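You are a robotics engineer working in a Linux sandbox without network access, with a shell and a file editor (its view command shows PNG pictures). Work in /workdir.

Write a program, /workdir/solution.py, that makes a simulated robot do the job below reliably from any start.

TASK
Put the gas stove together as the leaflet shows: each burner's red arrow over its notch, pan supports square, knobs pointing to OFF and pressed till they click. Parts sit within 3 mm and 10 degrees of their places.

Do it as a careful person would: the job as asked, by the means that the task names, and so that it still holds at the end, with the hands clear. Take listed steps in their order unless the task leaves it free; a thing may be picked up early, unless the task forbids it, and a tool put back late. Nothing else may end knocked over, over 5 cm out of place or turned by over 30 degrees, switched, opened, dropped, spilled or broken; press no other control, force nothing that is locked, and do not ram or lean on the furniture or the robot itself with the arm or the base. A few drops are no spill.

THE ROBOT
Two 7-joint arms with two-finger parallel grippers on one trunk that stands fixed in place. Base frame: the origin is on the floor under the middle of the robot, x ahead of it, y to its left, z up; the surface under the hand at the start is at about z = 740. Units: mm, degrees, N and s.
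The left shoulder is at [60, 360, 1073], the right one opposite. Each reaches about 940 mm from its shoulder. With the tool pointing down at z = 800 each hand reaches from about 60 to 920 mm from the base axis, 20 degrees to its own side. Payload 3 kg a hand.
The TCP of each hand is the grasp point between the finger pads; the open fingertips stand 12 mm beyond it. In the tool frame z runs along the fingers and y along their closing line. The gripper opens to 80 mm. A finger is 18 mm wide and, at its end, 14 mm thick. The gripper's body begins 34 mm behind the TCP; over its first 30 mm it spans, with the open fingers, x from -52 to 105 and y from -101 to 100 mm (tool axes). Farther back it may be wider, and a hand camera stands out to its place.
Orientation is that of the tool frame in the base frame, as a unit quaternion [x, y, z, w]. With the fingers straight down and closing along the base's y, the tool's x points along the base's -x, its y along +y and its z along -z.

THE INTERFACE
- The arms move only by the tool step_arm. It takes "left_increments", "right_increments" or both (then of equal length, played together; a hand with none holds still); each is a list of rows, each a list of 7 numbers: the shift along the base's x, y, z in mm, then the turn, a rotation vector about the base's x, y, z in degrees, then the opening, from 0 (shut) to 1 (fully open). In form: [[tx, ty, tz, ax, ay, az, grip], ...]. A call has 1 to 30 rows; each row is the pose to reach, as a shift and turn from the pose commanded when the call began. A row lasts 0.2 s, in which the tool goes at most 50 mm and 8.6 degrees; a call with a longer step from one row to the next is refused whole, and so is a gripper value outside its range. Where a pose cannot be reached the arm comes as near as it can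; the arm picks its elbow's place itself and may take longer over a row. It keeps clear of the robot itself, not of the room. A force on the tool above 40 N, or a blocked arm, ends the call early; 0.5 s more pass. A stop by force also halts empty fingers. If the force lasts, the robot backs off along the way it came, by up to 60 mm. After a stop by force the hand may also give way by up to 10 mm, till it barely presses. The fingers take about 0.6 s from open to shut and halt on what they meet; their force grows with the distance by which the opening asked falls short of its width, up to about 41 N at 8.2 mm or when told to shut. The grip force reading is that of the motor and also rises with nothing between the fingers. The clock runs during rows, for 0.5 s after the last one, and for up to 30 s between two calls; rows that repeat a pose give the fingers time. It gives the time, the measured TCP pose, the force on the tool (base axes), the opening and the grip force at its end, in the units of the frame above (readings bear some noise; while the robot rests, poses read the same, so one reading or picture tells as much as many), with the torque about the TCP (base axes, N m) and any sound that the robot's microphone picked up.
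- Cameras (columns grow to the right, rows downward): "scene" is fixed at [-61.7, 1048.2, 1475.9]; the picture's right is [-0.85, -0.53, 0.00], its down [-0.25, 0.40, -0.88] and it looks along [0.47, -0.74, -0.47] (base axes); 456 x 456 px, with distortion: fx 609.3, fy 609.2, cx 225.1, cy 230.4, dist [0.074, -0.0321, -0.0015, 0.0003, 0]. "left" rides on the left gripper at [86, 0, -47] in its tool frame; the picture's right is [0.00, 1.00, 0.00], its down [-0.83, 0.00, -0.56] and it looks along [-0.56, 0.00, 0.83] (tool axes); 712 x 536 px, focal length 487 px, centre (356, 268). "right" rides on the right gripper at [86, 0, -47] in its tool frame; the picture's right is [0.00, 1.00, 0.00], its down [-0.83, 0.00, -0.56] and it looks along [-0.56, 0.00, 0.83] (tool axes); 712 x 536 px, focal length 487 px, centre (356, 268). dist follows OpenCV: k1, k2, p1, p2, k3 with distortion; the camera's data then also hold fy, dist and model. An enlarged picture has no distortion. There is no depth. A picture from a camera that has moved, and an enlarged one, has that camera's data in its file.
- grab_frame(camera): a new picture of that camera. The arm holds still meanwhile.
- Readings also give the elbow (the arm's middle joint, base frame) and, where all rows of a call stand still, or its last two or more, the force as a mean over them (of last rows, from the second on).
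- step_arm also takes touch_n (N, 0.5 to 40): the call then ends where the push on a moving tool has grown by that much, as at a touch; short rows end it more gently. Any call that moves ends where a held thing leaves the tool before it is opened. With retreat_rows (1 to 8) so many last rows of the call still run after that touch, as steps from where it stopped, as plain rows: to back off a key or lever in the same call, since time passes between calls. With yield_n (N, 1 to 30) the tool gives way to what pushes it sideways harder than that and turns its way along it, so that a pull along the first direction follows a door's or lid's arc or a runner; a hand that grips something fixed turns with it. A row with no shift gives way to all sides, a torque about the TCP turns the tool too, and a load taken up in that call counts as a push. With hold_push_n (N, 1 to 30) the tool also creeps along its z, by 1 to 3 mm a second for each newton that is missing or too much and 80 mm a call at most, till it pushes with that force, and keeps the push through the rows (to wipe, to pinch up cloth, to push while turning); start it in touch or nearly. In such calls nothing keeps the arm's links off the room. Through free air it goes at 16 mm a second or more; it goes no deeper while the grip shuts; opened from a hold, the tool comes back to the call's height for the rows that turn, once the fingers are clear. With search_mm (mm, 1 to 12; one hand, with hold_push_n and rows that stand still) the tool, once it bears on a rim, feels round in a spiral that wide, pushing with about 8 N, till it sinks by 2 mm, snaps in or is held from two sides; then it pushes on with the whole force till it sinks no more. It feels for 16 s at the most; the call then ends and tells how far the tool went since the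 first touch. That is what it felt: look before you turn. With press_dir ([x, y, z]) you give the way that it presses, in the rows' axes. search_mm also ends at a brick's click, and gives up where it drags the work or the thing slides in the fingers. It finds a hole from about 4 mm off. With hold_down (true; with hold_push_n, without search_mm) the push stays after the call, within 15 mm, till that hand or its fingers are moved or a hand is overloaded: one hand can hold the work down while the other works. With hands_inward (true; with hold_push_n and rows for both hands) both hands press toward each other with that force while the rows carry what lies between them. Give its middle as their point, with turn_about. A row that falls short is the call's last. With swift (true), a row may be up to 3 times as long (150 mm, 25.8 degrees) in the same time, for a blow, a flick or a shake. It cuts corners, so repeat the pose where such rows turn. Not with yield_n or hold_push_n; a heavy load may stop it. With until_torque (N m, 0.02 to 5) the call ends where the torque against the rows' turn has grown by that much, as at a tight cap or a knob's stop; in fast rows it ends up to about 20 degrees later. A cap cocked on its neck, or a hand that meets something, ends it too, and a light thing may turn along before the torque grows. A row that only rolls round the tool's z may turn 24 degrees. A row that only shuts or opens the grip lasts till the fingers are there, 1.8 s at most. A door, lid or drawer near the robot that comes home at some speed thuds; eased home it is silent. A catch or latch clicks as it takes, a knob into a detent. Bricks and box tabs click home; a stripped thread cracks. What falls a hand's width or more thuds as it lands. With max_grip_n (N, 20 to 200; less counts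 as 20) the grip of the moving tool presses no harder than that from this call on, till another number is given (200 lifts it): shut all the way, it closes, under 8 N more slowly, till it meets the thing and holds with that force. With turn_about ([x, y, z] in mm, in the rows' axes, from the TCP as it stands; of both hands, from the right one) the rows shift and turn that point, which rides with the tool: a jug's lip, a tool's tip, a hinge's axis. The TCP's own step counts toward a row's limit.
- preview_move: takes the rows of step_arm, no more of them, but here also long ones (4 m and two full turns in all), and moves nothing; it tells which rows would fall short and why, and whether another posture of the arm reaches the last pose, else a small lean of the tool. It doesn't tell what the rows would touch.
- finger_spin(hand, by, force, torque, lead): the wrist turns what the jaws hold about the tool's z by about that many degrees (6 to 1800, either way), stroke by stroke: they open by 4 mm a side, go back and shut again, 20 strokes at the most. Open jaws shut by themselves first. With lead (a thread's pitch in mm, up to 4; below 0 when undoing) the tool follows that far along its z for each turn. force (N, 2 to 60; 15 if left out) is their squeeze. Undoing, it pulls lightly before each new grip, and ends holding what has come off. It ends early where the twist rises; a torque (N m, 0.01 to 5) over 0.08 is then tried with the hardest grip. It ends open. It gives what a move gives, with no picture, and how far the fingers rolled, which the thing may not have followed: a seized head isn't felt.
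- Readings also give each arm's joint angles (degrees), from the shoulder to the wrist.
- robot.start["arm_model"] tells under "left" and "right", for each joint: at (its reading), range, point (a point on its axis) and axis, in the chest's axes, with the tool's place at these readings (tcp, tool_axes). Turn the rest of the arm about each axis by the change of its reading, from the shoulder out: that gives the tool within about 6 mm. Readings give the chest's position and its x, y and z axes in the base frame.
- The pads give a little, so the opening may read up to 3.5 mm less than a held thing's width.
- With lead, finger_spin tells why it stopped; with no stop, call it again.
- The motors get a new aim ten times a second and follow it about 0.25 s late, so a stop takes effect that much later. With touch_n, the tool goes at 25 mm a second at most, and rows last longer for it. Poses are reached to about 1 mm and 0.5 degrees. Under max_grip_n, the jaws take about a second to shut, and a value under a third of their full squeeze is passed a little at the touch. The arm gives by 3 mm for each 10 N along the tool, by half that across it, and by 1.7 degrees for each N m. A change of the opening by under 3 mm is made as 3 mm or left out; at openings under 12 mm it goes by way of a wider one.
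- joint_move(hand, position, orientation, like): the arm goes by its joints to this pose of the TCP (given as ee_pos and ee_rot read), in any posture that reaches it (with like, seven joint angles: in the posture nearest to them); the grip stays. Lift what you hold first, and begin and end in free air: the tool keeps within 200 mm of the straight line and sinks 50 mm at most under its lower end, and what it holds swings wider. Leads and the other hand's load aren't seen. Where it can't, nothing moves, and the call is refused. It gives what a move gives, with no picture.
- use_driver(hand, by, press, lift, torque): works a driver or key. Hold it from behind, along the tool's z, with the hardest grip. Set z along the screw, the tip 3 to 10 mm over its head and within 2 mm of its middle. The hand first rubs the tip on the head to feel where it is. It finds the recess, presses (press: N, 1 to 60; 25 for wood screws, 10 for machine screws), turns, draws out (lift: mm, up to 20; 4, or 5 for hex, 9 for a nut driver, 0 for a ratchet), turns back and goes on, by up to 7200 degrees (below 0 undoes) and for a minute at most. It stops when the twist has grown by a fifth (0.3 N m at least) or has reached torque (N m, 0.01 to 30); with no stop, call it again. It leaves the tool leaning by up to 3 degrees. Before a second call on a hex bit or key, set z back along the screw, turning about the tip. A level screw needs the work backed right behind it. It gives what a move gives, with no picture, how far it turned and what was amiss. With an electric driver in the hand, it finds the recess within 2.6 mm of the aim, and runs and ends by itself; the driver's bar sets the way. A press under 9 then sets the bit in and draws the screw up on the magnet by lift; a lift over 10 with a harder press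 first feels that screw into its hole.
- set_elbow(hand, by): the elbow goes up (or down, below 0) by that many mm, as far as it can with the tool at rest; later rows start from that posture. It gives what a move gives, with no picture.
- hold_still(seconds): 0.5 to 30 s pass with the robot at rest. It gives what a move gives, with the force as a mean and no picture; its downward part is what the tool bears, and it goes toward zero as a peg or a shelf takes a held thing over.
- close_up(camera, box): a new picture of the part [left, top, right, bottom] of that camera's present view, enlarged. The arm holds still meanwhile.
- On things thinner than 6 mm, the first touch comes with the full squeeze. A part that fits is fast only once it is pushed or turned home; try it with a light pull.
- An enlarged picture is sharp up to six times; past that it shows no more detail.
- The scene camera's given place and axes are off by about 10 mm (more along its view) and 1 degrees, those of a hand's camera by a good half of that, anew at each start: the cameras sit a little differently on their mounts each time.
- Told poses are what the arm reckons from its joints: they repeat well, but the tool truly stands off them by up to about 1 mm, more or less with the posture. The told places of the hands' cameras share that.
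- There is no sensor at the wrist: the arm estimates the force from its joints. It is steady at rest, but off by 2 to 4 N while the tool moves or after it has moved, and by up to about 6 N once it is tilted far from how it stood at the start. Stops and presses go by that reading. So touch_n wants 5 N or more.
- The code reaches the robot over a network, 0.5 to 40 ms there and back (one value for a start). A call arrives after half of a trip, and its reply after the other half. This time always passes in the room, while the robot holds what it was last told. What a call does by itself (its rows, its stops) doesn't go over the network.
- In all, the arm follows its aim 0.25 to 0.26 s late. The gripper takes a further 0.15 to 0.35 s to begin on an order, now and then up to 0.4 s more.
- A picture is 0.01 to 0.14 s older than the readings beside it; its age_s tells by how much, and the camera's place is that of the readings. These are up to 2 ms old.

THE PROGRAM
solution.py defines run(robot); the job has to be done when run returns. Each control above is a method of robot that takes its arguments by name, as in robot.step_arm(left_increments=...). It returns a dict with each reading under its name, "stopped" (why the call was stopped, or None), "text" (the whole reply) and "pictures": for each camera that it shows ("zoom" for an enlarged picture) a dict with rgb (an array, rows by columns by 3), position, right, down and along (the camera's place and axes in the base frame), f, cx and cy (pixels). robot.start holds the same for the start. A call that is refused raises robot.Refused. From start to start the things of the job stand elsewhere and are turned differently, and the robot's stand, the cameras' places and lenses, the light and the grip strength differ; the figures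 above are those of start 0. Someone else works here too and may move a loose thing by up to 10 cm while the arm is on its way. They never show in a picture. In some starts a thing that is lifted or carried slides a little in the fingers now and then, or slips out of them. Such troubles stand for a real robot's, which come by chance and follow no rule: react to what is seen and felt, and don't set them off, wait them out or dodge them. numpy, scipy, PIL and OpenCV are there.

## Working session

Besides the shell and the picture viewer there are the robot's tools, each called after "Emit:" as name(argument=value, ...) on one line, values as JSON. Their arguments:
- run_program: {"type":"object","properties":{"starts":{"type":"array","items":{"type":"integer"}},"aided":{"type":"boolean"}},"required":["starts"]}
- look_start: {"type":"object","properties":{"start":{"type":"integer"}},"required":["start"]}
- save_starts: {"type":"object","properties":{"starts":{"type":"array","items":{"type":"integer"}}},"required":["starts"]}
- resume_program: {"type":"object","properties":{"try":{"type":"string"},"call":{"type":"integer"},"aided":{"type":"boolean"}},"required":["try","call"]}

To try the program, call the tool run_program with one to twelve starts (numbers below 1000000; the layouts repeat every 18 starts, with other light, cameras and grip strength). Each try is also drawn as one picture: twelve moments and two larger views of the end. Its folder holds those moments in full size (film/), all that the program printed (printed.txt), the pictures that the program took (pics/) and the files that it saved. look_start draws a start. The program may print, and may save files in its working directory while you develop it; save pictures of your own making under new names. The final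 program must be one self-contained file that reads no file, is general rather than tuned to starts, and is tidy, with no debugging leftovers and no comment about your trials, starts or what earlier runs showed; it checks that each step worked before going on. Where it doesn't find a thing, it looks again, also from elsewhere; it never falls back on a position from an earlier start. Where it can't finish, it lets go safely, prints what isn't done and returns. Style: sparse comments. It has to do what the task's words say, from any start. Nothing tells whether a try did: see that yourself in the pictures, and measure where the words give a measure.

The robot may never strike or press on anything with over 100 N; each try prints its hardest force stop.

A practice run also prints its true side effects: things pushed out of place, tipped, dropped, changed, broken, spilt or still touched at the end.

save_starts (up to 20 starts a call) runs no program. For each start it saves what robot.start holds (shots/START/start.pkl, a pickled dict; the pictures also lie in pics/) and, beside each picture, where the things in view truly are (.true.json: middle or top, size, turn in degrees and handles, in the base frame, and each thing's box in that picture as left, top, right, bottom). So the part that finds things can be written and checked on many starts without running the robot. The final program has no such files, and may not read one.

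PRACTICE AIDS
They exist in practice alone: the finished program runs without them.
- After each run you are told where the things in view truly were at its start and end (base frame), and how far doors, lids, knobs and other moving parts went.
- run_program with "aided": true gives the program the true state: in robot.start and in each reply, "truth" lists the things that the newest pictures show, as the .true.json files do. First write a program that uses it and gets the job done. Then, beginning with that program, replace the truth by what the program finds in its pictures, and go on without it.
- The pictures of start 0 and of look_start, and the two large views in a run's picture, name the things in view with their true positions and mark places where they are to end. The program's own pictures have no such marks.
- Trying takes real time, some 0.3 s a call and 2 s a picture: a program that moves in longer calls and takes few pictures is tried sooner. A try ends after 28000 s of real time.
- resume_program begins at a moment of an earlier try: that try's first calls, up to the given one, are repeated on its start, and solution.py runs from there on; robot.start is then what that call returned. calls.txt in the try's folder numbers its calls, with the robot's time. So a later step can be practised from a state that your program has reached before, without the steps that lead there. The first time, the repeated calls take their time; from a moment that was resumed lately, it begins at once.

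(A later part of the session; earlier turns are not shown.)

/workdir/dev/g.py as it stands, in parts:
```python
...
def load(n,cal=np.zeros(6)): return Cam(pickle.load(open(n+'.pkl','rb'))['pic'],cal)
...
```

```bash
cd /workdir && cat dev/e4.py dev/t2.py dev/t1.py dev/m.py && python3 -c "
import pickle
d=pickle.load(open('shots/0/start.pkl','rb'))
for k,v in d.items():
    if k!='pictures': print(k, v if k!='text' else v[:1500])
print({k:{a:b for a,b in v.items() if a!='rgb'} for k,v in d['pictures'].items()})
"; ls shots/0 shots/0/pics; cat shots/0/pics/*scene.true.json
```

```text
def run(robot):
    b=Bot(robot); h='left'
    b.move('right',[450,-450,1050],DOWN)
    def C(t): return np.array(t['centre'],float)
    b.move(h,[537,387.5,800],DOWN,grip=.3)
    b.move(h,[537,387.5,765],DOWN); b.move(h,[537,387.5,750],DOWN,touch_n=6,step=3); print(b.last['stopped'])
    z=b.pos(h)[2]
    b.move(h,[537,387.5,z+1],DOWN); b.jaws(h,0); b.tr('ring',b.pos(h))
    b.move(h,[537,382,z+50],ori(0,0,-18),step=10,astep=4); b.tr('ring',b.pos(h))
    R=ori(0,0,-35)
    b.move(h,[537,382,880],R,step=15,astep=4); b.wait(); t=b.tr('ring',b.pos(h)); b.snap(h,'r0h'); b.scene('r0',[537,340,880],120)
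    off=C(t)-b.pos(h); print(off)
    b.move(h,np.array([673,-22,870])-off,R,step=25); b.wait(); t=b.tr('ring',b.pos(h)); off=C(t)-b.pos(h); print(off)
    b.exact(h,np.array([673,-22,842])-off,R); t=b.tr('ring',b.pos(h)); b.snap(h,'r1h'); b.scene('r1',[673,20,840],120)
    b.move(h,np.array([673,-22,812])-off,R,touch_n=6,step=3); t=b.tr('ring',b.pos(h)); b.snap(h,'r2h'); b.scene('r2',[673,20,840],120)
    b.move(h,b.pos(h)+[0,0,1.5],R)
    b.jaws(h,12); b.tr('ring',b.pos(h)); b.scene('r3',[673,20,840],120)
    b.move(h,b.pos(h)+R.apply([0,0,-30]),R,step=8); b.tr('ring',b.pos(h))
    b.move(h,[600,100,950],DOWN); b.snap(h,'r4h')
    # burner
    b.jaws(h,42); y=64
    b.move(h,[421,y,900],DOWN); b.exact(h,[421,y,785],DOWN); b.move(h,[421,y,765],DOWN,touch_n=6,step=3); b.move(h,[421,y-2,765],DOWN); b.jaws(h,0)
    b.move(h,[421,y-2,880],DOWN,step=20); b.wait(); t=b.tr('large',b.pos(h)); off=C(t)-b.pos(h)
    dy=-90-t['yaw']; R=ori(dy); off=Rot.from_euler('z',dy,degrees=True).apply(off)
    b.move(h,np.array([673,-22,870])-off,R,step=25); b.wait(); t=b.tr('large',b.pos(h)); off=C(t)-b.pos(h); print(off)
    b.exact(h,np.array([673,-22,848])-off,R); t=b.tr('large',b.pos(h)); b.snap(h,'b1h')
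    b.move(h,np.array([673,-22,822])-off,R,touch_n=6,step=3); t=b.tr('large',b.pos(h)); b.snap(h,'b2h')
    b.move(h,b.pos(h)+[0,0,1],R); b.jaws(h,36); b.move(h,b.pos(h)+[0,0,40],R,step=10); b.tr('large',b.pos(h))
    b.move(h,[600,100,950],DOWN); b.snap(h,'b3h')
    # support
    a=158; e=np.array([np.cos(np.radians(a)),np.sin(np.radians(a)),0]); R=ori(a-180,-15); p=np.array([802,285,786])+e*42
    b.move(h,p+[0,0,80],R,grip=.35); b.snap(h,'s0h'); b.exact(h,p+[0,0,30],R); b.move(h,p,R,touch_n=6,step=5); b.jaws(h,0); b.tr('support',p)
    b.move(h,p+[0,0,90],R,step=15); b.wait(); b.tr('support',p); b.wait(5); t=b.tr('support',p); b.snap(h,'s1h'); b.scene('s1',p+[0,0,80],120); print(b.last['left_mean force'],b.last['left_torque'])
    off=C(t)-b.pos(h); dy=180-t['yaw']; R=Rot.from_euler('z',dy,degrees=True)*R; off=Rot.from_euler('z',dy,degrees=True).apply(off)
    b.move(h,p+[0,0,110],R,step=15)
    b.move(h,np.array([673,-22,885])-off,R,step=25); b.wait(); t=b.tr('support',b.pos(h)); off=C(t)-b.pos(h); print(off)
    b.exact(h,np.array([673,-22,855])-off,R); b.snap(h,'s2h')
    b.move(h,np.array([673,-22,830])-off,R,touch_n=6,step=3); t=b.tr('support',b.pos(h))
    b.jaws(h,25); b.move(h,b.pos(h)+[0,0,40],R,step=10); b.tr('support',b.pos(h))
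    b.move(h,[600,100,950],DOWN); b.snap(h,'s3h')
    b.move(h,[500,250,1000],DOWN)
    # knob
    h='right'; p=np.array([445,-168,760.]); R=ori(75)
    b.move(h,p+[0,0,150],ori(0),grip=.7); R=ori(-30); b.move(h,p+[0,0,60],R); b.snap(h,'k0h'); b.move(h,p,R,touch_n=6,step=5); b.jaws(h,0); b.tr('knob',p)
    b.move(h,p+[0,0,150],R,step=25); b.snap(h,'k1h'); t=b.tr('knob',p)
    b.move(h,[480,-60,1120],ori(0),step=25)
    b.move('left',[480,200,1000],Rot.from_euler('x',-60,degrees=True)*ori(-90)); b.wait(); b.zoomat('left','k2',[480,-60,1115],45); b.zoomat('left','k3',[480,-60,1150],150)
    b.move(h,[480,-60,1120],ori(90,-45),step=25);  b.wait(); b.zoomat('left','k4',[480,-60,1115],45); b.zoomat('left','k5',[480,-60,1150],150)
    b.move(h,[480,-60,1120],ori(90,0),step=25);  b.wait(); b.zoomat('left','k6',[480,-60,1150],150)
    b.move('left',[500,300,1050],DOWN)
    b.move(h,[480,-100,1000],ori(0)); b.wait(); t=b.tr('knob',b.pos(h)); off=C(t)-b.pos(h)
    dy=(-90-t['yaw']+180)%360-180; print(dy); R=ori(dy); off=Rot.from_euler('z',dy,degrees=True).apply(off)
    b.move(h,np.array([545,-183,860])-off,R); b.wait(); t=b.tr('knob',b.pos(h)); off=C(t)-b.pos(h); print(off)
    b.exact(h,np.array([545,-183,839])-off,R); b.snap(h,'k7h'); b.tr('knob',b.pos(h))
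    b.move(h,np.array([545,-183,815])-off,R,touch_n=6,step=2); b.tr('knob',b.pos(h)); b.extra()
    for i in range(10):
        b.last=robot.step_arm(right_increments=[[0,0,-1.2,0,0,0,0]]); print(b.pos(h),b.last['right_contact_force'],b.last['stopped'],[l for l in b.last['text'].split('\n') if not l.startswith(('left','right','chest','t:'))]); b.tr('knob',b.pos(h))
        if b.last['right_contact_force'][2]>30: break
    b.jaws(h,50); b.move(h,b.pos(h)+[0,0,60],R); b.tr('knob',b.pos(h)); b.snap(h,'k8h')
from lib import *
R='../runs/004_start0/'; mount=np.array([0.47,-0.55,-2.88,-0.38,-0.27,-0.57])
for nm,sh,P,n in (('bl',LARGE,[421,36,739.7],4),('bs',SMALL,[429,-334,739.7],4),('kn',KNOB,[445,-168,739.7],4),('rg',RING,[501,-533,739.7],4),('su',SUPPORT,[806,-512,739.7],5)):
    V=[oldview(R+nm+str(i),mount) for i in range(n)]
    p,s=fit(sh,V,frame(P),[3,3,0.01,0.01,0.01],180)
    ps=[fit(sh,[v],p,[1,1,0.01,0.01,0.01],1)[0] for v in V]
    full=sh.table; print(nm)
    for rows in sh.rows[:8 if sh is KNOB else 4]:
        A=[];B=[];W=[]
        sh.table=rows
        for v,q in zip(V,ps):
            pl,w,J,px,g=v.edges(sh,q,[0,1],1.2)
            if not len(pl): continue
            k=(w*np.exp(-.5*(pl/.7)**2)).argmax(1); d=pl[np.arange(len(k)),k]; ww=w[np.arange(len(k)),k]
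            # recover radial direction from visible samples
            t=rows; e=carry(inv(q),v.pose[:3,3])-t[:,:3]; a,b=((t[:,kk:kk+3]*e).sum(1)>0 for kk in(6,9)); t=t[np.where(t[:,17]>0,a^b,a|b)]; t=t[v.sees(carry(q,t[:,:3]),[(sh,q)])]
            out=unit(np.cross(t[:,3:6],UP)); ok=(ww>.6)&(abs(d)<1.3)
            A.append(np.c_[(J[:,:3]*out).sum(1),J[:,2]][ok]); B.append(d[ok]); W.append(ok)
        A=np.vstack(A);B=np.concatenate(B); x=np.linalg.lstsq(A,B,rcond=None)[0]
        print('  r %.1f z %.1f'%(np.hypot(*rows[0,:2]),rows[0,2]),'dr,dz',x,'rms %.2f'%np.std(B-A@x),'frac %.2f'%np.concatenate(W).mean())
    sh.table=full
    if sh is KNOB: tile([draw(v,[(sh,q)]) for v,q in zip(V,ps)],4,'a.png')
from lib import *
R='../runs/004_start0/'
S=[]
for i in range(11):
    v=oldview(R+'cal%02d'%i,np.zeros(6)); m=match_dots(v,808)
    print(i,m and (desc(m[0]),len(m[1])),v.grain)
    if m: S.append((v,m[1])); st=m[0]
mount,st,e=calibrate(S,st,np.zeros(6),True); print(mount,desc(st),e)
rng=np.random.default_rng(1)
for nm,sh,P,n in (('ss',SOCKETS[-1],[673,-278,807.7],3),('sl',SOCKETS[1],[673,-22,807.7],3),('bl',LARGE,[421,36,739.7],4),('bs',SMALL,[429,-334,739.7],4),('kn',KNOB,[445,-168,739.7],4),('rg',RING,[501,-533,739.7],4),('su',SUPPORT,[806,-512,739.7],5)):
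    V=[oldview(R+nm+str(i),mount) for i in range(n)]
    for v in V:
        t=time.time(); p,s=fit(sh,[v],frame(P+np.r_[rng.uniform(-4,4,2),0]),[6,6,3,5,5],180); print(nm,desc(p),'%.2f'%s,'%.1fs'%(time.time()-t))
    p,s=fit(sh,V,frame(P),[6,6,3,5,5],180); print('  ALL',desc(p),'%.2f'%s)
import sys,cv2,numpy as np
# usage: m.py out cols [-r] files...
out,cols=sys.argv[1],int(sys.argv[2]); fs=sys.argv[3:]
rot='-r' in fs; fs=[f for f in fs if f!='-r']
sc=[f for f in fs if f.startswith('-s')]; fs=[f for f in fs if not f.startswith('-s')]
sc=float(sc[0][2:]) if sc else 1
ims=[]
for f in fs:
    im=cv2.imread(f)
    if rot: im=im[::-1,::-1].copy()
    if sc!=1: im=cv2.resize(im,None,fx=sc,fy=sc,interpolation=cv2.INTER_AREA)
    cv2.putText(im,'/'.join(f.split('/')[-2:])[-32:],(3,14),0,0.45,(0,255,255),1); ims.append(im)
H=max(i.shape[0] for i in ims); W=max(i.shape[1] for i in ims)
ims=[cv2.copyMakeBorder(i,0,H-i.shape[0],0,W-i.shape[1],0) for i in ims]
while len(ims)%cols: ims.append(np.zeros_like(ims[0]))
cv2.imwrite(out,np.vstack([np.hstack(ims[i:i+cols]) for i in range(0,len(ims),cols)]))
stopped None
text t: 0.0
left_ee_pos: [613.7, 293.1, 1109.4]
left_ee_rot: [0.001, 1.0, 0.0, 0.0]
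left_contact_force: [0.0, 0.0, 0.0]
left_torque: [0.0, 0.0, 0.0]
left_opening: 79.9
left_grip_force: 0.1
left_joint angles: [2.4, 0.2, 4.5, 112.5, 0.0, 67.3, 6.8]
left_elbow: [142.9, 350.0, 1389.1]
right_ee_pos: [595.4, -210.8, 1102.6]
right_ee_rot: [0.0, 1.0, 0.0, 0.0]
right_contact_force: [0.0, 0.0, 0.0]
right_torque: [0.0, 0.0, 0.0]
right_opening: 79.9
right_grip_force: 0.1
right_joint angles: [11.1, 0.2, 4.5, 113.6, 0.0, 66.2, 15.6]
right_elbow: [139.9, -337.8, 1389.1]
chest position: [-0.0, -0.1, 1073.0]
chest axes: [[1.0, -0.0002, 0.0], [0.0002, 1.0, 0.0], [0.0, 0.0, 1.0]]
t 0.0
left_ee_pos [613.7, 293.1, 1109.4]
left_ee_rot [0.001, 1.0, 0.0, 0.0]
left_contact_force [0.0, 0.0, 0.0]
left_torque [0.0, 0.0, 0.0]
left_opening 79.9
left_grip_force 0.1
left_joint angles [2.4, 0.2, 4.5, 112.5, 0.0, 67.3, 6.8]
left_elbow [142.9, 350.0, 1389.1]
right_ee_pos [595.4, -210.8, 1102.6]
right_ee_rot [0.0, 1.0, 0.0, 0.0]
right_contact_force [0.0, 0.0, 0.0]
right_torque [0.0, 0.0, 0.0]
right_opening 79.9
right_grip_force 0.1
right_joint angles [11.1, 0.2, 4.5, 113.6, 0.0, 66.2, 15.6]
right_elbow [139.9, -337.8, 1389.1]
chest position [-0.0, -0.1, 1073.0]
chest axes [[1.0, -0.0002, 0.0], [0.0002, 1.0, 0.0], [0.0, 0.0, 1.0]]
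arm_model {'left': {'at': [2.37, 0.22, 4.51, 112.51, -0.01, 67.32, 6.79], 'range': [[-164.0, 164.0], [-99.0, 99.0], [-164.0, 164.0], [6.0, 174.0], [-164.0, 164.0], [-33.0, 179.0], [-209.0, 119.0]], 'point': [[60.0, 360.0, 0.0], [60.0, 360.0, 0.0], [61.2, 359.9, 316.0], [143.1, 350.1, 315.7], [526.4, 303.8, 243.4], [526.4, 303.8, 243.4], [613.7, 293.2, 136.4]], 'axis': [[0.0, 0.0, -1.0], [0.0413, 0.9991, 0.0], [-0.0038, 0.0002, -1.0], [0.1198, 0.9928, -0.0003], [-0.9157, 0.1106, 0.3863], [0.1199, 0.9928, -0.0001], [0.0008, 0.0, 1.0]], 'slides': [False, False, False, False, False, False, False], 'tcp': [613.6, 293.2, 36.4], 'tool_axes': [[-1.0, 0.0017, 0.0008], [0.0017, 1.0, 0.0], [-0.0008, 0.0, -1.0]]}, 'right': {'at': [11.08, 0.17, 4.5, 113.59, -0.02, 66.22, 15.58], 'range': [[-164.0, 164.0], [-99.0, 99.0], [-164.0, 164.0], [6.0, 174.0], [-164.0, 164.0], [-33.0, 179.0], [-209.0, 119.0]], 'point': [[60.0, -360.0, 0.0], [60.0, -360.0, 0.0], [60.9, -359.8, 316.0], [140.4, -337.7, 315.8], [510.9, -234.3, 236.5], [510.9, -234.3, 236.5], [595.7, -210.6, 129.5]], 'axis': [[0.0, 0.0, 1.0], [-0.1922, 0.9814, 0.0], [0.003, 0.0006, 1.0], [-0.2687, 0.9632, 0.0002], [0.8815, 0.246, -0.403], [-0.2688, 0.9632, -0.0001], [0.0003, 0.0, -1.0]], 'slides': [False, False, False, False, False, False, False], 'tcp': [595.7, -210.6, 29.5], 'tool_axes': [[-1.0, -0.0001, -0.0003], [-0.0001, 1.0, 0.0], [0.0003, 0.0, -1.0]]}}
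{'scene': {'position': array([ -61.7, 1048.2, 1475.9]), 'right': array([-0.8457, -0.5337,  0.    ]), 'down': array([-0.2526,  0.4002, -0.881 ]), 'along': array([ 0.4702, -0.745 , -0.4732]), 'f': 609.3, 'cx': 225.1, 'cy': 230.4, 'fy': 609.2, 'dist': array([ 0.074 , -0.0321, -0.0015,  0.0003,  0.    ]), 'model': 'radial', 'age_s': 0.037}, 'right': {'position': array([ 509.9, -210.4, 1149.3]), 'right': array([-9.e-04,  1.e+00, -1.e-04]), 'down': array([0.8265, 0.0009, 0.563 ]), 'along': array([ 5.630e-01,  5.000e-04, -8.265e-01]), 'f': 486.6, 'cx': 356.0, 'cy': 268.0, 'age_s': 0.038}, 'left': {'position': array([ 527.7,  292. , 1157.3]), 'right': array([ 6.e-04,  1.e+00, -0.e+00]), 'down': array([ 8.268e-01, -5.000e-04,  5.624e-01]), 'along': array([ 5.624e-01, -4.000e-04, -8.268e-01]), 'f': 486.6, 'cx': 356.0, 'cy': 268.0, 'age_s': 0.049}}
shots/0:
pics
start.pkl

shots/0/pics:
000_left.json
000_left.png
000_left.true.json
000_right.json
000_right.png
000_right.true.json
000_scene.json
000_scene.png
000_scene.true.json
{"time_s": 0.0, "things": [{"name": "burner drip ring", "centre": [537.0, 312.0, 746.0], "size": [160.0, 160.0, 12.0], "yaw": 48.0, "tilt": 0, "foot_top_z": [740.0, 752.0], "box": [120, 302, 205, 356]}, {"name": "large brass burner", "centre": [421.0, 36.0, 754.0], "size": [82.0, 80.0, 28.0], "yaw": -175.0, "tilt": 0, "foot_top_z": [740.0, 768.0], "box": [264, 262, 302, 286]}, {"name": "pan support", "centre": [802.0, 285.0, 765.0], "size": [152.0, 152.0, 51.0], "yaw": 158.0, "tilt": 0, "foot_top_z": [740.0, 791.0], "box": [34, 250, 105, 303]}, {"name": "burner drip ring", "centre": [501.0, -533.0, 746.0], "size": [160.0, 160.0, 12.0], "yaw": 46.0, "tilt": 0, "foot_top_z": [740.0, 752.0], "box": [323, 166, 378, 191]}, {"name": "small brass burner", "centre":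 [429.0, -334.0, 754.0], "size": [68.0, 66.0, 28.0], "yaw": -79.0, "tilt": 0, "foot_top_z": [740.0, 768.0], "box": [333, 199, 360, 217]}, {"name": "pan support", "centre": [806.0, -512.0, 765.0], "size": [152.0, 152.0, 51.0], "yaw": -77.0, "tilt": 0, "foot_top_z": [740.0, 791.0], "box": [231, 139, 279, 163]}, {"name": "gas knob", "centre": [445.0, -168.0, 752.0], "size": [39.0, 37.0, 24.0], "yaw": 60.0, "tilt": 0, "foot_top_z": [740.0, 764.0], "box": [305, 227, 321, 243]}, {"name": "gas knob", "centre": [466.0, -80.0, 752.0], "size": [39.0, 37.0, 24.0], "yaw": 124.0, "tilt": 0, "foot_top_z": [740.0, 764.0], "box": [280, 240, 297, 256]}, {"name": "gas stove", "centre": [652.0, -150.0, 784.0], "size": [500.0, 288.0, 88.0], "yaw": -90.0, "tilt": 0, "foot_top_z": [740.0, 828.0], "box": [134, 155, 329, 273]}, {"name": "stove leaflet", "centre": [937.0, -125.0, 873.0], "size": [420.0, 193.0, 265.0], "yaw": -94.0, "tilt": 0, "foot_top_z": [740.0, 1005.0], "box": [55, 83, 215, 239]}]}
```

View /workdir/start0/pics/000_scene.png

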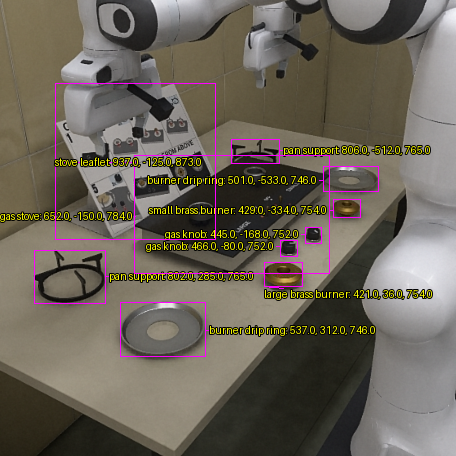

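```bash
cd /workdir && python3 -c "
import json,glob,pickle,numpy as np
for s in range(18):
    T={}
    for f in glob.glob('shots/%d/pics/*.true.json'%s):
        for t in json.load(open(f))['things']: T[(t['name'],tuple(t['centre']))]=t
    st=[t for t in T.values() if t['name']=='gas stove'][0]; o=np.array(st['centre'][:2])-[107,0]
    d=pickle.load(open('shots/%d/start.pkl'%s,'rb'))
    print(s,'stove',o,st['foot_top_z'],st['yaw'],'L',d['left_ee_pos'],'R',d['right_ee_pos'],d['chest position'])
    print('    ',' | '.join('%s %d,%d y%d'%(t['name'].split()[-1][:4] if 'brass' not in t['name'] else t['name'][:5],*(np.array(t['centre'][:2])-o),t['yaw']) for t in sorted(T.values(),key=lambda t:t['name']) if t is not st))
"
```

```text
0 stove [ 545. -150.] [740.0, 828.0] -90.0 L [613.7, 293.1, 1109.4] R [595.4, -210.8, 1102.6] [-0.0, -0.1, 1073.0]
     ring -8,462 y48 | ring -44,-383 y46 | knob -100,-18 y60 | knob -79,70 y124 | large -124,186 y-175 | supp 257,435 y158 | supp 261,-362 y-77 | small -116,-184 y-79 | leaf 392,25 y-94
1 stove [ 545. -100.] [740.0, 828.0] -90.0 L [529.3, 164.3, 1078.1] R [513.7, -266.6, 1074.7] [-0.0, -0.1, 1073.1]
     ring -20,409 y-37 | ring -37,-493 y124 | knob -146,-124 y22 | knob -106,36 y-32 | large -123,155 y-11 | supp 237,379 y140 | supp 232,-409 y-146 | small -130,-229 y65
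2 stove [ 595. -200.] [740.0, 828.0] -90.0 L [489.4, 168.8, 1084.4] R [478.4, -228.0, 1105.9] [-0.0, 0.0, 1073.1]
     ring -89,405 y-89 | ring 33,-439 y-87 | knob -135,-57 y-104 | knob 41,-310 y-36 | large -146,139 y-162 | supp 177,419 y-21 | supp 326,-399 y-91 | small -116,-181 y-126
3 stove [ 645. -100.] [740.0, 828.0] -90.0 L [495.2, 291.7, 1110.3] R [581.3, -175.1, 1082.5] [-0.0, 0.1, 1072.9]
     ring -73,385 y123 | ring -55,-500 y89 | knob -95,-33 y173 | knob -86,-125 y-8 | large -148,161 y-161 | supp 219,432 y76 | supp 200,-383 y-133 | small -178,-157 y167
4 stove [ 595. -200.] [740.0, 828.0] -90.0 L [563.7, 128.8, 1116.2] R [570.5, -321.6, 1120.1] [-0.1, 0.1, 1072.8]
     ring -9,413 y167 | ring -94,-448 y-14 | knob -127,52 y42 | knob -96,-130 y-133 | large -125,175 y-125 | supp 200,361 y13 | supp 132,-466 y90 | small -98,-211 y-9
5 stove [ 545. -150.] [740.0, 828.0] -90.0 L [645.5, 241.7, 1092.5] R [501.4, -321.2, 1052.5] [-0.0, 0.1, 1073.2]
     ring -47,408 y-71 | ring -50,-435 y-93 | knob -118,-12 y121 | knob -91,-128 y55 | large -118,200 y-52 | supp 190,367 y-113 | supp 181,-428 y148 | small -102,-218 y-173
6 stove [ 595. -100.] [740.0, 828.0] -90.0 L [536.9, 258.0, 1108.9] R [571.4, -232.5, 1122.1] [-0.2, -0.1, 1073.2]
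     ring -84,411 y-78 | ring -63,-443 y-36 | knob -119,92 y142 | knob -119,-16 y105 | large -110,208 y-57 | supp 151,404 y-120 | supp 158,-451 y-3 | small -118,-205 y111
7 stove [ 595. -200.] [740.0, 828.0] -90.0 L [651.3, 152.8, 1088.7] R [447.1, -275.2, 1073.3] [-0.0, 0.1, 1072.8]
     ring -103,436 y93 | ring -73,-445 y-90 | knob -126,16 y177 | knob -98,85 y179 | large -123,239 y-141 | supp 130,433 y-33 | supp 260,-458 y-69 | small -109,-240 y-36
8 stove [ 545. -150.] [740.0, 828.0] -90.0 L [560.7, 172.8, 1081.9] R [509.0, -205.0, 1057.9] [-0.2, 0.1, 1073.2]
     ring -23,399 y-175 | ring -102,-373 y-90 | knob -172,-15 y126 | knob -104,-5 y73 | large -116,161 y-79 | supp 315,369 y-17 | supp 119,-462 y82 | small -90,-124 y-173
9 stove [ 645. -100.] [740.0, 828.0] -90.0 L [499.7, 261.6, 1019.3] R [644.2, -259.1, 1095.9] [-0.1, -0.1, 1072.9]
     ring -79,403 y-79 | ring 28,-420 y-64 | knob -88,-58 y27 | knob -123,46 y66 | large -131,191 y52 | supp 139,374 y59 | supp 267,-446 y24 | small -132,-200 y171
10 stove [ 545. -150.] [740.0, 828.0] -90.0 L [601.7, 220.1, 1062.4] R [529.1, -217.0, 1101.2] [-0.0, 0.0, 1073.0]
     ring -50,472 y-134 | ring -80,-392 y-103 | knob -127,104 y-87 | knob -86,-118 y-126 | large -153,199 y47 | supp 182,375 y-14 | supp 142,-381 y-79 | small -116,-210 y-143
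11 stove [ 545. -150.] [740.0, 828.0] -90.0 L [578.4, 217.0, 1056.6] R [518.7, -217.1, 1011.7] [-0.1, -0.0, 1073.1]
     ring -10,401 y-63 | ring -39,-485 y70 | knob -134,53 y-141 | knob -115,-41 y-147 | large -160,207 y-114 | supp 245,441 y-117 | supp 187,-400 y26 | small -89,-187 y-1
12 stove [ 595. -200.] [740.0, 828.0] -90.0 L [603.3, 223.1, 1074.1] R [491.6, -301.0, 1075.7] [-0.0, -0.2, 1073.0]
     ring -106,391 y97 | ring -28,-431 y-119 | knob -94,78 y-103 | knob -80,-12 y-55 | large -107,180 y-61 | supp 116,420 y52 | supp 193,-397 y-104 | small -121,-214 y-130
13 stove [ 595. -150.] [740.0, 828.0] -90.0 L [595.1, 248.5, 1104.8] R [565.3, -311.8, 1021.9] [0.2, -0.1, 1073.1]
     ring 6,387 y-64 | ring 21,-407 y38 | knob -92,53 y-56 | knob -132,-14 y22 | large -122,194 y106 | supp 227,374 y-9 | supp 315,-396 y-145 | small -123,-206 y92
14 stove [ 545. -150.] [740.0, 828.0] -90.0 L [481.8, 198.7, 1039.8] R [563.5, -195.5, 1078.6] [0.2, -0.2, 1072.9]
     ring -73,477 y77 | ring -62,-378 y-85 | knob -134,91 y-108 | knob -106,-18 y-26 | large -116,249 y-144 | supp 217,410 y-171 | supp 137,-427 y-15 | small -122,-199 y-142 | leaf 386,-47 y-85
15 stove [ 545. -200.] [740.0, 828.0] -90.0 L [561.1, 221.6, 1079.2] R [463.6, -281.6, 1032.9] [0.1, 0.0, 1073.0]
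     ring -92,459 y-125 | ring -66,-423 y159 | knob -129,109 y121 | knob -115,-17 y-142 | large -124,212 y180 | supp 182,445 y50 | supp 197,-404 y-138 | small -133,-216 y88
16 stove [ 545. -250.] [740.0, 828.0] -90.0 L [581.0, 130.6, 1113.4] R [549.3, -338.8, 1050.3] [-0.0, 0.1, 1073.0]
     ring -70,469 y-144 | ring -49,-474 y21 | knob -135,40 y80 | knob -76,-39 y107 | large -118,224 y108 | supp 189,444 y52 | supp 205,-442 y-54 | small -140,-219 y-32 | leaf 371,40 y-88
17 stove [ 545. -150.] [740.0, 828.0] -90.0 L [630.1, 238.6, 1054.0] R [532.8, -288.4, 1113.2] [0.1, 0.0, 1073.0]
     ring -43,414 y-110 | ring -25,-376 y-153 | knob -124,43 y96 | knob -76,-23 y107 | large -98,198 y87 | supp 187,451 y65 | supp 210,-424 y161 | small -108,-152 y-58
```

```bash
cd /workdir && ls runs/006_start0 runs/006_start0/pics runs/004_start0 | head -150; nproc; free -g; python3 -V; cat runs/006_start0/printed.txt | cut -c1-220 | tail -70
```

```text
runs/004_start0:
bl0.pkl
bl0.png
bl1.pkl
bl1.png
bl2.pkl
bl2.png
bl3.pkl
bl3.png
bs0.pkl
bs0.png
bs1.pkl
bs1.png
bs2.pkl
bs2.png
bs3.pkl
bs3.png
cal00.pkl
cal00.png
cal01.pkl
cal01.png
cal02.pkl
cal02.png
cal03.pkl
cal03.png
cal04.pkl
cal04.png
cal05.pkl
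cal05.png
cal06.pkl
cal06.png
cal07.pkl
cal07.png
cal08.pkl
cal08.png
cal09.pkl
cal09.png
cal10.pkl
cal10.png
calls.txt
film
film.png
kn0.pkl
kn0.png
kn1.pkl
kn1.png
kn2.pkl
kn2.png
kn3.pkl
kn3.png
pics
printed.txt
rg0.pkl
rg0.png
rg1.pkl
rg1.png
rg2.pkl
rg2.png
rg3.pkl
rg3.png
sl0.pkl
sl0.png
sl1.pkl
sl1.png
sl2.pkl
sl2.png
solution.py
spinside.pkl
spinside.png
ss0.pkl
ss0.png
ss1.pkl
ss1.png
ss2.pkl
ss2.png
su0.pkl
su0.png
su1.pkl
su1.png
su2.pkl
su2.png
su3.pkl
su3.png
su4.pkl
su4.png

runs/006_start0:
b1h.pkl
b1h.png
b2h.pkl
b2h.png
b3h.pkl
b3h.png
calls.txt
film
film.png
k0h.pkl
k0h.png
k1h.pkl
k1h.png
k2.pkl
k2.png
k3.pkl
k3.png
k4.pkl
k4.png
k5.pkl
k5.png
k6.pkl
k6.png
k7h.pkl
k7h.png
k8h.pkl
k8h.png
pics
printed.txt
r0.pkl
r0.png
r0h.pkl
r0h.png
r1.pkl
r1.png
r1h.pkl
r1h.png
r2.pkl
r2.png
r2h.pkl
r2h.png
r3.pkl
r3.png
r4h.pkl
r4h.png
s0h.pkl
s0h.png
s1.pkl
s1.png
s1h.pkl
s1h.png
s2h.pkl
s2h.png
s3h.pkl
s3h.png
solution.py

runs/006_start0/pics:
000_left.json
000_left.png
000_right.json
000_right.png
000_scene.json
2
               total        used        free      shared  buff/cache   available
Mem:               3           0           3           0           0           3
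Swap:              0           0           0
Python 3.13.15
left to [648.4 -19.3 888. ] at [647.7 -19.1 888.1] aerr 0.3 F [-1.4, -0.4, -2.0] T [0.01, -0.31, -0.33] op 36.4 None [35.5, 38.1, -3.2, 90.9, 2.3, 50.9, 114.6]
   TRUTH {'name': 'large brass burner', 'centre': [674.0, -22.0, 833.0], 'yaw': -95.0, 'tilt': 6, 'foot_top_z': [814.0, 851.0]}
left to [600. 100. 950.] at [599.8  99.6 950.1] aerr 0.4 F [-0.1, -1.0, 0.0] T [0.11, 0.01, -0.16] op 36.4 None [17.4, 17.0, 8.8, 115.0, -3.8, 48.3, 28.2]
left to [763.1 300.7 866. ] at [763.4 299.7 865.7] aerr 0.5 F [0.2, 0.2, 0.6] T [-0.02, -0.02, -0.04] op 28.1 None [-4.9, 37.0, 10.1, 102.1, -2.0, 27.4, -17.5]
left exact [763.1 300.7 816. ] err [ 0.3 -0.6  0.9] aerr 0.53 3
left to [763.1 300.7 786. ] at [762.9 300.8 785.8] aerr 0.4 F [0.2, -1.4, 2.6] T [0.11, -0.04, 0.07] op 28.1 None [-4.3, 46.3, 9.1, 99.7, -3.0, 20.5, -18.2]
left jaws 0 -> 4.3 41.2 [762.9 300.8 785.7] F [0.6, -1.8, 2.7] None 60.4
   TRUTH {'name': 'pan support', 'centre': [802.0, 286.0, 766.0], 'yaw': 158.0, 'tilt': 0, 'foot_top_z': [740.0, 791.0]}
left to [763.1 300.7 876. ] at [763.  301.2 876.2] aerr 0.3 F [-0.9, -1.0, -2.0] T [0.18, 0.16, 0.06] op 4.3 None [-5.1, 35.7, 10.2, 102.4, -2.2, 28.2, -17.9]
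   TRUTH {'name': 'pan support', 'centre': [802.0, 286.0, 856.0], 'yaw': 158.0, 'tilt': 0, 'foot_top_z': [830.0, 882.0]}
   TRUTH {'name': 'pan support', 'centre': [802.0, 286.0, 856.0], 'yaw': 158.0, 'tilt': 0, 'foot_top_z': [830.0, 882.0]}
[-1.23, -1.56, -1.6] [0.3, 0.06, 0.08]
left to [763.1 300.7 896. ] at [763.5 301.  896. ] aerr 0.2 F [-1.2, 1.4, -3.5] T [-0.06, -0.05, -0.22] op 4.3 None [4.4, 33.1, 0.5, 103.0, -3.0, 29.1, 7.1]
left to [631.2 -22.5 905.1] at [630.7 -23.1 904.7] aerr 0.5 F [-0.9, 0.2, -2.1] T [-0.03, 0.05, 0.03] op 4.3 None [37.5, 30.3, -2.8, 105.2, -14.0, 33.1, 46.5]
   TRUTH {'name': 'pan support', 'centre': [673.0, -22.0, 884.0], 'yaw': -180.0, 'tilt': 0, 'foot_top_z': [859.0, 910.0]}
[ 42.6   1.4 -20.6]
left exact [630.4 -23.4 875.6] err [0.1 0.2 0.3] aerr 0.31 3
left to [630.4 -23.4 850.6] at [629.7 -24.3 858.4] aerr 0.4 F [-1.2, -0.2, -0.5] T [0.12, 0.04, 0.11] op 4.3 stopped in row 9 (left hand): the force on the tool changed by as much as was asked; the commanded pose now lie
   TRUTH {'name': 'pan support', 'centre': [672.0, -24.0, 838.0], 'yaw': 180.0, 'tilt': 0, 'foot_top_z': [812.0, 864.0]}
left jaws 25 -> 25.6 0.0 [630.5 -23.8 858.5] F [-0.7, 0.1, 1.3] None 80.1
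left to [630.5 -23.8 898.5] at [629.6 -23.8 897.6] aerr 0.2 F [-0.7, 0.4, -0.7] T [-0.01, -0.25, -0.1] op 25.6 None [37.2, 30.9, -2.6, 105.5, -13.9, 31.9, 46.1]
   TRUTH {'name': 'pan support', 'centre': [672.0, -24.0, 836.0], 'yaw': -180.0, 'tilt': 0, 'foot_top_z': [811.0, 862.0]}
left to [600. 100. 950.] at [600.3  99.8 950.5] aerr 0.1 F [1.0, -1.3, 2.0] T [0.11, 0.01, 0.03] op 25.6 None [24.0, 16.8, 1.8, 114.9, -0.6, 48.4, 26.1]
left to [ 500.  250. 1000.] at [500.2 250.6 999.5] aerr 0.2 F [-1.2, -0.4, 3.2] T [-0.07, -0.3, 0.0] op 25.6 None [17.1, -10.7, -3.2, 142.1, -0.7, 48.4, 14.4]
right to [ 445. -168.  910.] at [ 444.1 -167.7  909.7] aerr 0.2 F [-0.1, -0.9, 0.0] T [-0.12, -0.21, -0.03] op 56.2 None [14.2, -3.6, 12.6, 150.3, 1.3, 33.3, 25.8]
right to [ 445. -168.  820.] at [ 445.8 -168.6  820.9] aerr 0.1 F [0.5, 1.1, 0.2] T [-0.22, -0.11, 0.01] op 56.2 None [16.0, 11.6, 9.3, 150.1, -6.0, 18.5, 60.8]
right to [ 445. -168.  760.] at [ 444.7 -168.   759.3] aerr 0.4 F [-0.6, 0.3, 1.1] T [-0.03, -0.31, -0.21] op 56.2 None [19.9, 23.0, 4.4, 147.9, -10.8, 9.0, 64.3]
right jaws 0 -> 31.0 40.8 [ 444.7 -167.5  759.8] F [-0.5, 0.4, 0.4] None 92.9
   TRUTH {'name': 'gas knob', 'centre': [445.0, -168.0, 752.0], 'yaw': 60.0, 'tilt': 0, 'foot_top_z': [740.0, 764.0]}
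right to [ 445. -168.  910.] at [ 444.3 -168.2  910.5] aerr 0.3 F [0.4, 0.5, -2.7] T [-0.1, -0.08, -0.13] op 31.0 None [15.5, -3.7, 11.2, 150.5, 1.2, 33.2, 55.8]
   TRUTH {'name': 'gas knob', 'centre': [444.0, -168.0, 902.0], 'yaw': 60.0, 'tilt': 0, 'foot_top_z': [890.0, 915.0]}
right to [ 480.  -60. 1120.] at [ 480.6  -60.5 1119.5] aerr 0.2 F [-0.1, -2.3, -0.3] T [0.05, -0.24, -0.07] op 31.0 None [20.9, -7.6, 14.0, 119.8, 1.8, 67.4, 34.0]
left to [ 480.  200. 1000.] at [ 480.5  199.8 1000.2] aerr 0.4 F [2.1, 0.1, -1.2] T [0.09, -0.15, -0.08] op 25.6 None [59.3, -11.7, -56.1, 146.6, 64.6, 58.6, -132.1]
right to [ 480.  -60. 1120.] at [ 480.2  -59.3 1119.9] aerr 0.4 F [0.9, -0.4, 0.5] T [0.08, 0.06, -0.27] op 31.0 None [41.5, -15.5, -14.4, 136.1, 50.8, 48.4, -94.4]
right to [ 480.  -60. 1120.] at [ 480.1  -60.2 1120.5] aerr 0.2 F [-0.9, 1.9, 0.2] T [-0.3, -0.26, -0.06] op 31.0 None [35.4, -7.2, 0.1, 119.4, -0.1, 68.0, -54.3]
left to [ 500.  300. 1050.] at [ 499.8  300.2 1050.1] aerr 0.6 F [0.2, -1.0, -0.7] T [-0.07, -0.37, -0.27] op 25.6 None [10.0, -16.2, -2.1, 139.5, -0.9, 57.1, 8.7]
right to [ 480. -100. 1000.] at [ 480.2 -100.7  999.6] aerr 0.4 F [0.2, 0.4, 2.9] T [-0.11, -0.26, 0.02] op 31.0 None [28.4, -3.9, 3.3, 134.5, 0.2, 49.4, 31.2]
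   TRUTH {'name': 'gas knob', 'centre': [481.0, -100.0, 992.0], 'yaw': 91.0, 'tilt': 0, 'foot_top_z': [980.0, 1004.0]}
179.0
right to [ 545.6 -182.7  868.1] at [ 545.8 -182.6  868.2] aerr 0.8 F [0.5, -0.2, 0.2] T [-0.16, -0.13, 0.02] op 31.0 None [15.7, 14.3, 4.3, 134.0, -2.2, 32.0, -156.6]
   TRUTH {'name': 'gas knob', 'centre': [545.0, -182.0, 860.0], 'yaw': -91.0, 'tilt': 0, 'foot_top_z': [848.0, 872.0]}
[-0.7  0.4 -8.1]
right exact [ 545.7 -183.4  847.1] err [-0.1  0.4 -0.3] aerr 0.41 3
   TRUTH {'name': 'gas knob', 'centre': [545.0, -183.0, 839.0], 'yaw': -91.0, 'tilt': 1, 'foot_top_z': [827.0, 851.0]}
right to [ 545.7 -183.4  823.1] at [ 545.9 -183.   831.1] aerr 0.4 F [-0.5, -0.4, 2.8] T [0.07, -0.11, -0.01] op 31.0 stopped in row 10 (right hand): the force on the tool changed by as much as was asked; the commanded p
   TRUTH {'name': 'gas knob', 'centre': [545.0, -183.0, 823.0], 'yaw': -91.0, 'tilt': 0, 'foot_top_z': [811.0, 835.0]}
   extra {'stopped': "stopped in row 10 (right hand): the force on the tool changed by as much as was asked; the commanded pose now lies on the row's line, as far along as the tool got", 't': 127.0, 'stopped in row 10 (r
[ 545.9 -182.9  831. ] [-1.1, -0.6, 4.9] None []
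   TRUTH {'name': 'gas knob', 'centre': [545.0, -183.0, 823.0], 'yaw': -91.0, 'tilt': 0, 'foot_top_z': [811.0, 835.0]}
[ 545.9 -182.9  831. ] [-1.7, -0.9, 7.4] None []
   TRUTH {'name': 'gas knob', 'centre': [545.0, -183.0, 823.0], 'yaw': -91.0, 'tilt': 0, 'foot_top_z': [811.0, 835.0]}
[ 545.9 -182.9  830.9] [-2.6, -1.2, 9.8] None []
   TRUTH {'name': 'gas knob', 'centre': [545.0, -183.0, 823.0], 'yaw': -91.0, 'tilt': 0, 'foot_top_z': [811.0, 835.0]}
[ 545.9 -182.8  830.9] [-4.4, -1.8, 14.4] None []
   TRUTH {'name': 'gas knob', 'centre': [545.0, -183.0, 823.0], 'yaw': -91.0, 'tilt': 0, 'foot_top_z': [811.0, 835.0]}
[ 545.9 -182.8  830.8] [-5.3, -2.3, 16.6] None []
   TRUTH {'name': 'gas knob', 'centre': [545.0, -183.0, 823.0], 'yaw': -91.0, 'tilt': 0, 'foot_top_z': [811.0, 835.0]}
[ 545.9 -182.8  830.8] [-6.2, -2.9, 19.0] None []
   TRUTH {'name': 'gas knob', 'centre': [545.0, -183.0, 823.0], 'yaw': -91.0, 'tilt': 0, 'foot_top_z': [811.0, 835.0]}
[ 545.9 -182.8  830.7] [-7.0, -3.2, 21.6] None []
   TRUTH {'name': 'gas knob', 'centre': [545.0, -183.0, 823.0], 'yaw': -91.0, 'tilt': 0, 'foot_top_z': [811.0, 835.0]}
[ 545.9 -182.8  830.6] [-7.8, -3.6, 23.9] None []
   TRUTH {'name': 'gas knob', 'centre': [545.0, -183.0, 823.0], 'yaw': -91.0, 'tilt': 0, 'foot_top_z': [811.0, 835.0]}
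[ 545.3 -183.   830. ] [-9.2, -4.1, 24.3] None ['heard: snap']
   TRUTH {'name': 'gas knob', 'centre': [545.0, -183.0, 822.0], 'yaw': -91.0, 'tilt': 0, 'foot_top_z': [810.0, 834.0]}
[ 545.3 -183.   830. ] [-9.3, -4.4, 28.5] None []
   TRUTH {'name': 'gas knob', 'centre': [545.0, -183.0, 822.0], 'yaw': -91.0, 'tilt': 0, 'foot_top_z': [810.0, 834.0]}
right jaws 50 -> 49.7 0.1 [ 545.3 -183.   829.9] F [-0.1, -0.8, 2.4] None 136.3
right to [ 545.3 -183.   889.9] at [ 545.7 -183.6  878.5] aerr 0.2 F [-0.6, 0.1, 0.1] T [-0.18, -0.31, 0.08] op 49.7 None [14.0, 12.9, 5.8, 134.2, -2.2, 33.1, -157.4]
   TRUTH {'name': 'gas knob', 'centre': [545.0, -183.0, 822.0], 'yaw': -91.0, 'tilt': 0, 'foot_top_z': [810.0, 834.0]}
```

```bash
cd /workdir && python3 dev/m.py dev/a.png 4 -s0.6 runs/006_start0/{r0h,r1h,r2h,r4h,b1h,b2h,b3h,s0h,s1h,s2h,s3h,k0h,k1h,k7h,k8h}.png; ls runs/003_start0
```

```text
calls.txt
film
film.png
knob.pkl
knob.png
knobz.pkl
knobz.png
leaf.pkl
leaf.png
leafz0.pkl
leafz0.png
leafz1.pkl
leafz1.png
leafz2.pkl
leafz2.png
leafz3.pkl
leafz3.png
pics
printed.txt
ring.pkl
ring.png
small.pkl
small.png
small2.pkl
small2.png
small2z.pkl
small2z.png
smallz.pkl
smallz.png
sock_s.pkl
sock_s.png
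sock_sz.pkl
sock_sz.png
solution.py
spin.pkl
spin.png
spin2.pkl
spin2.png
spin2z.pkl
spin2z.png
spinz.pkl
spinz.png
sup.pkl
sup.png
sup2.pkl
sup2.png
```

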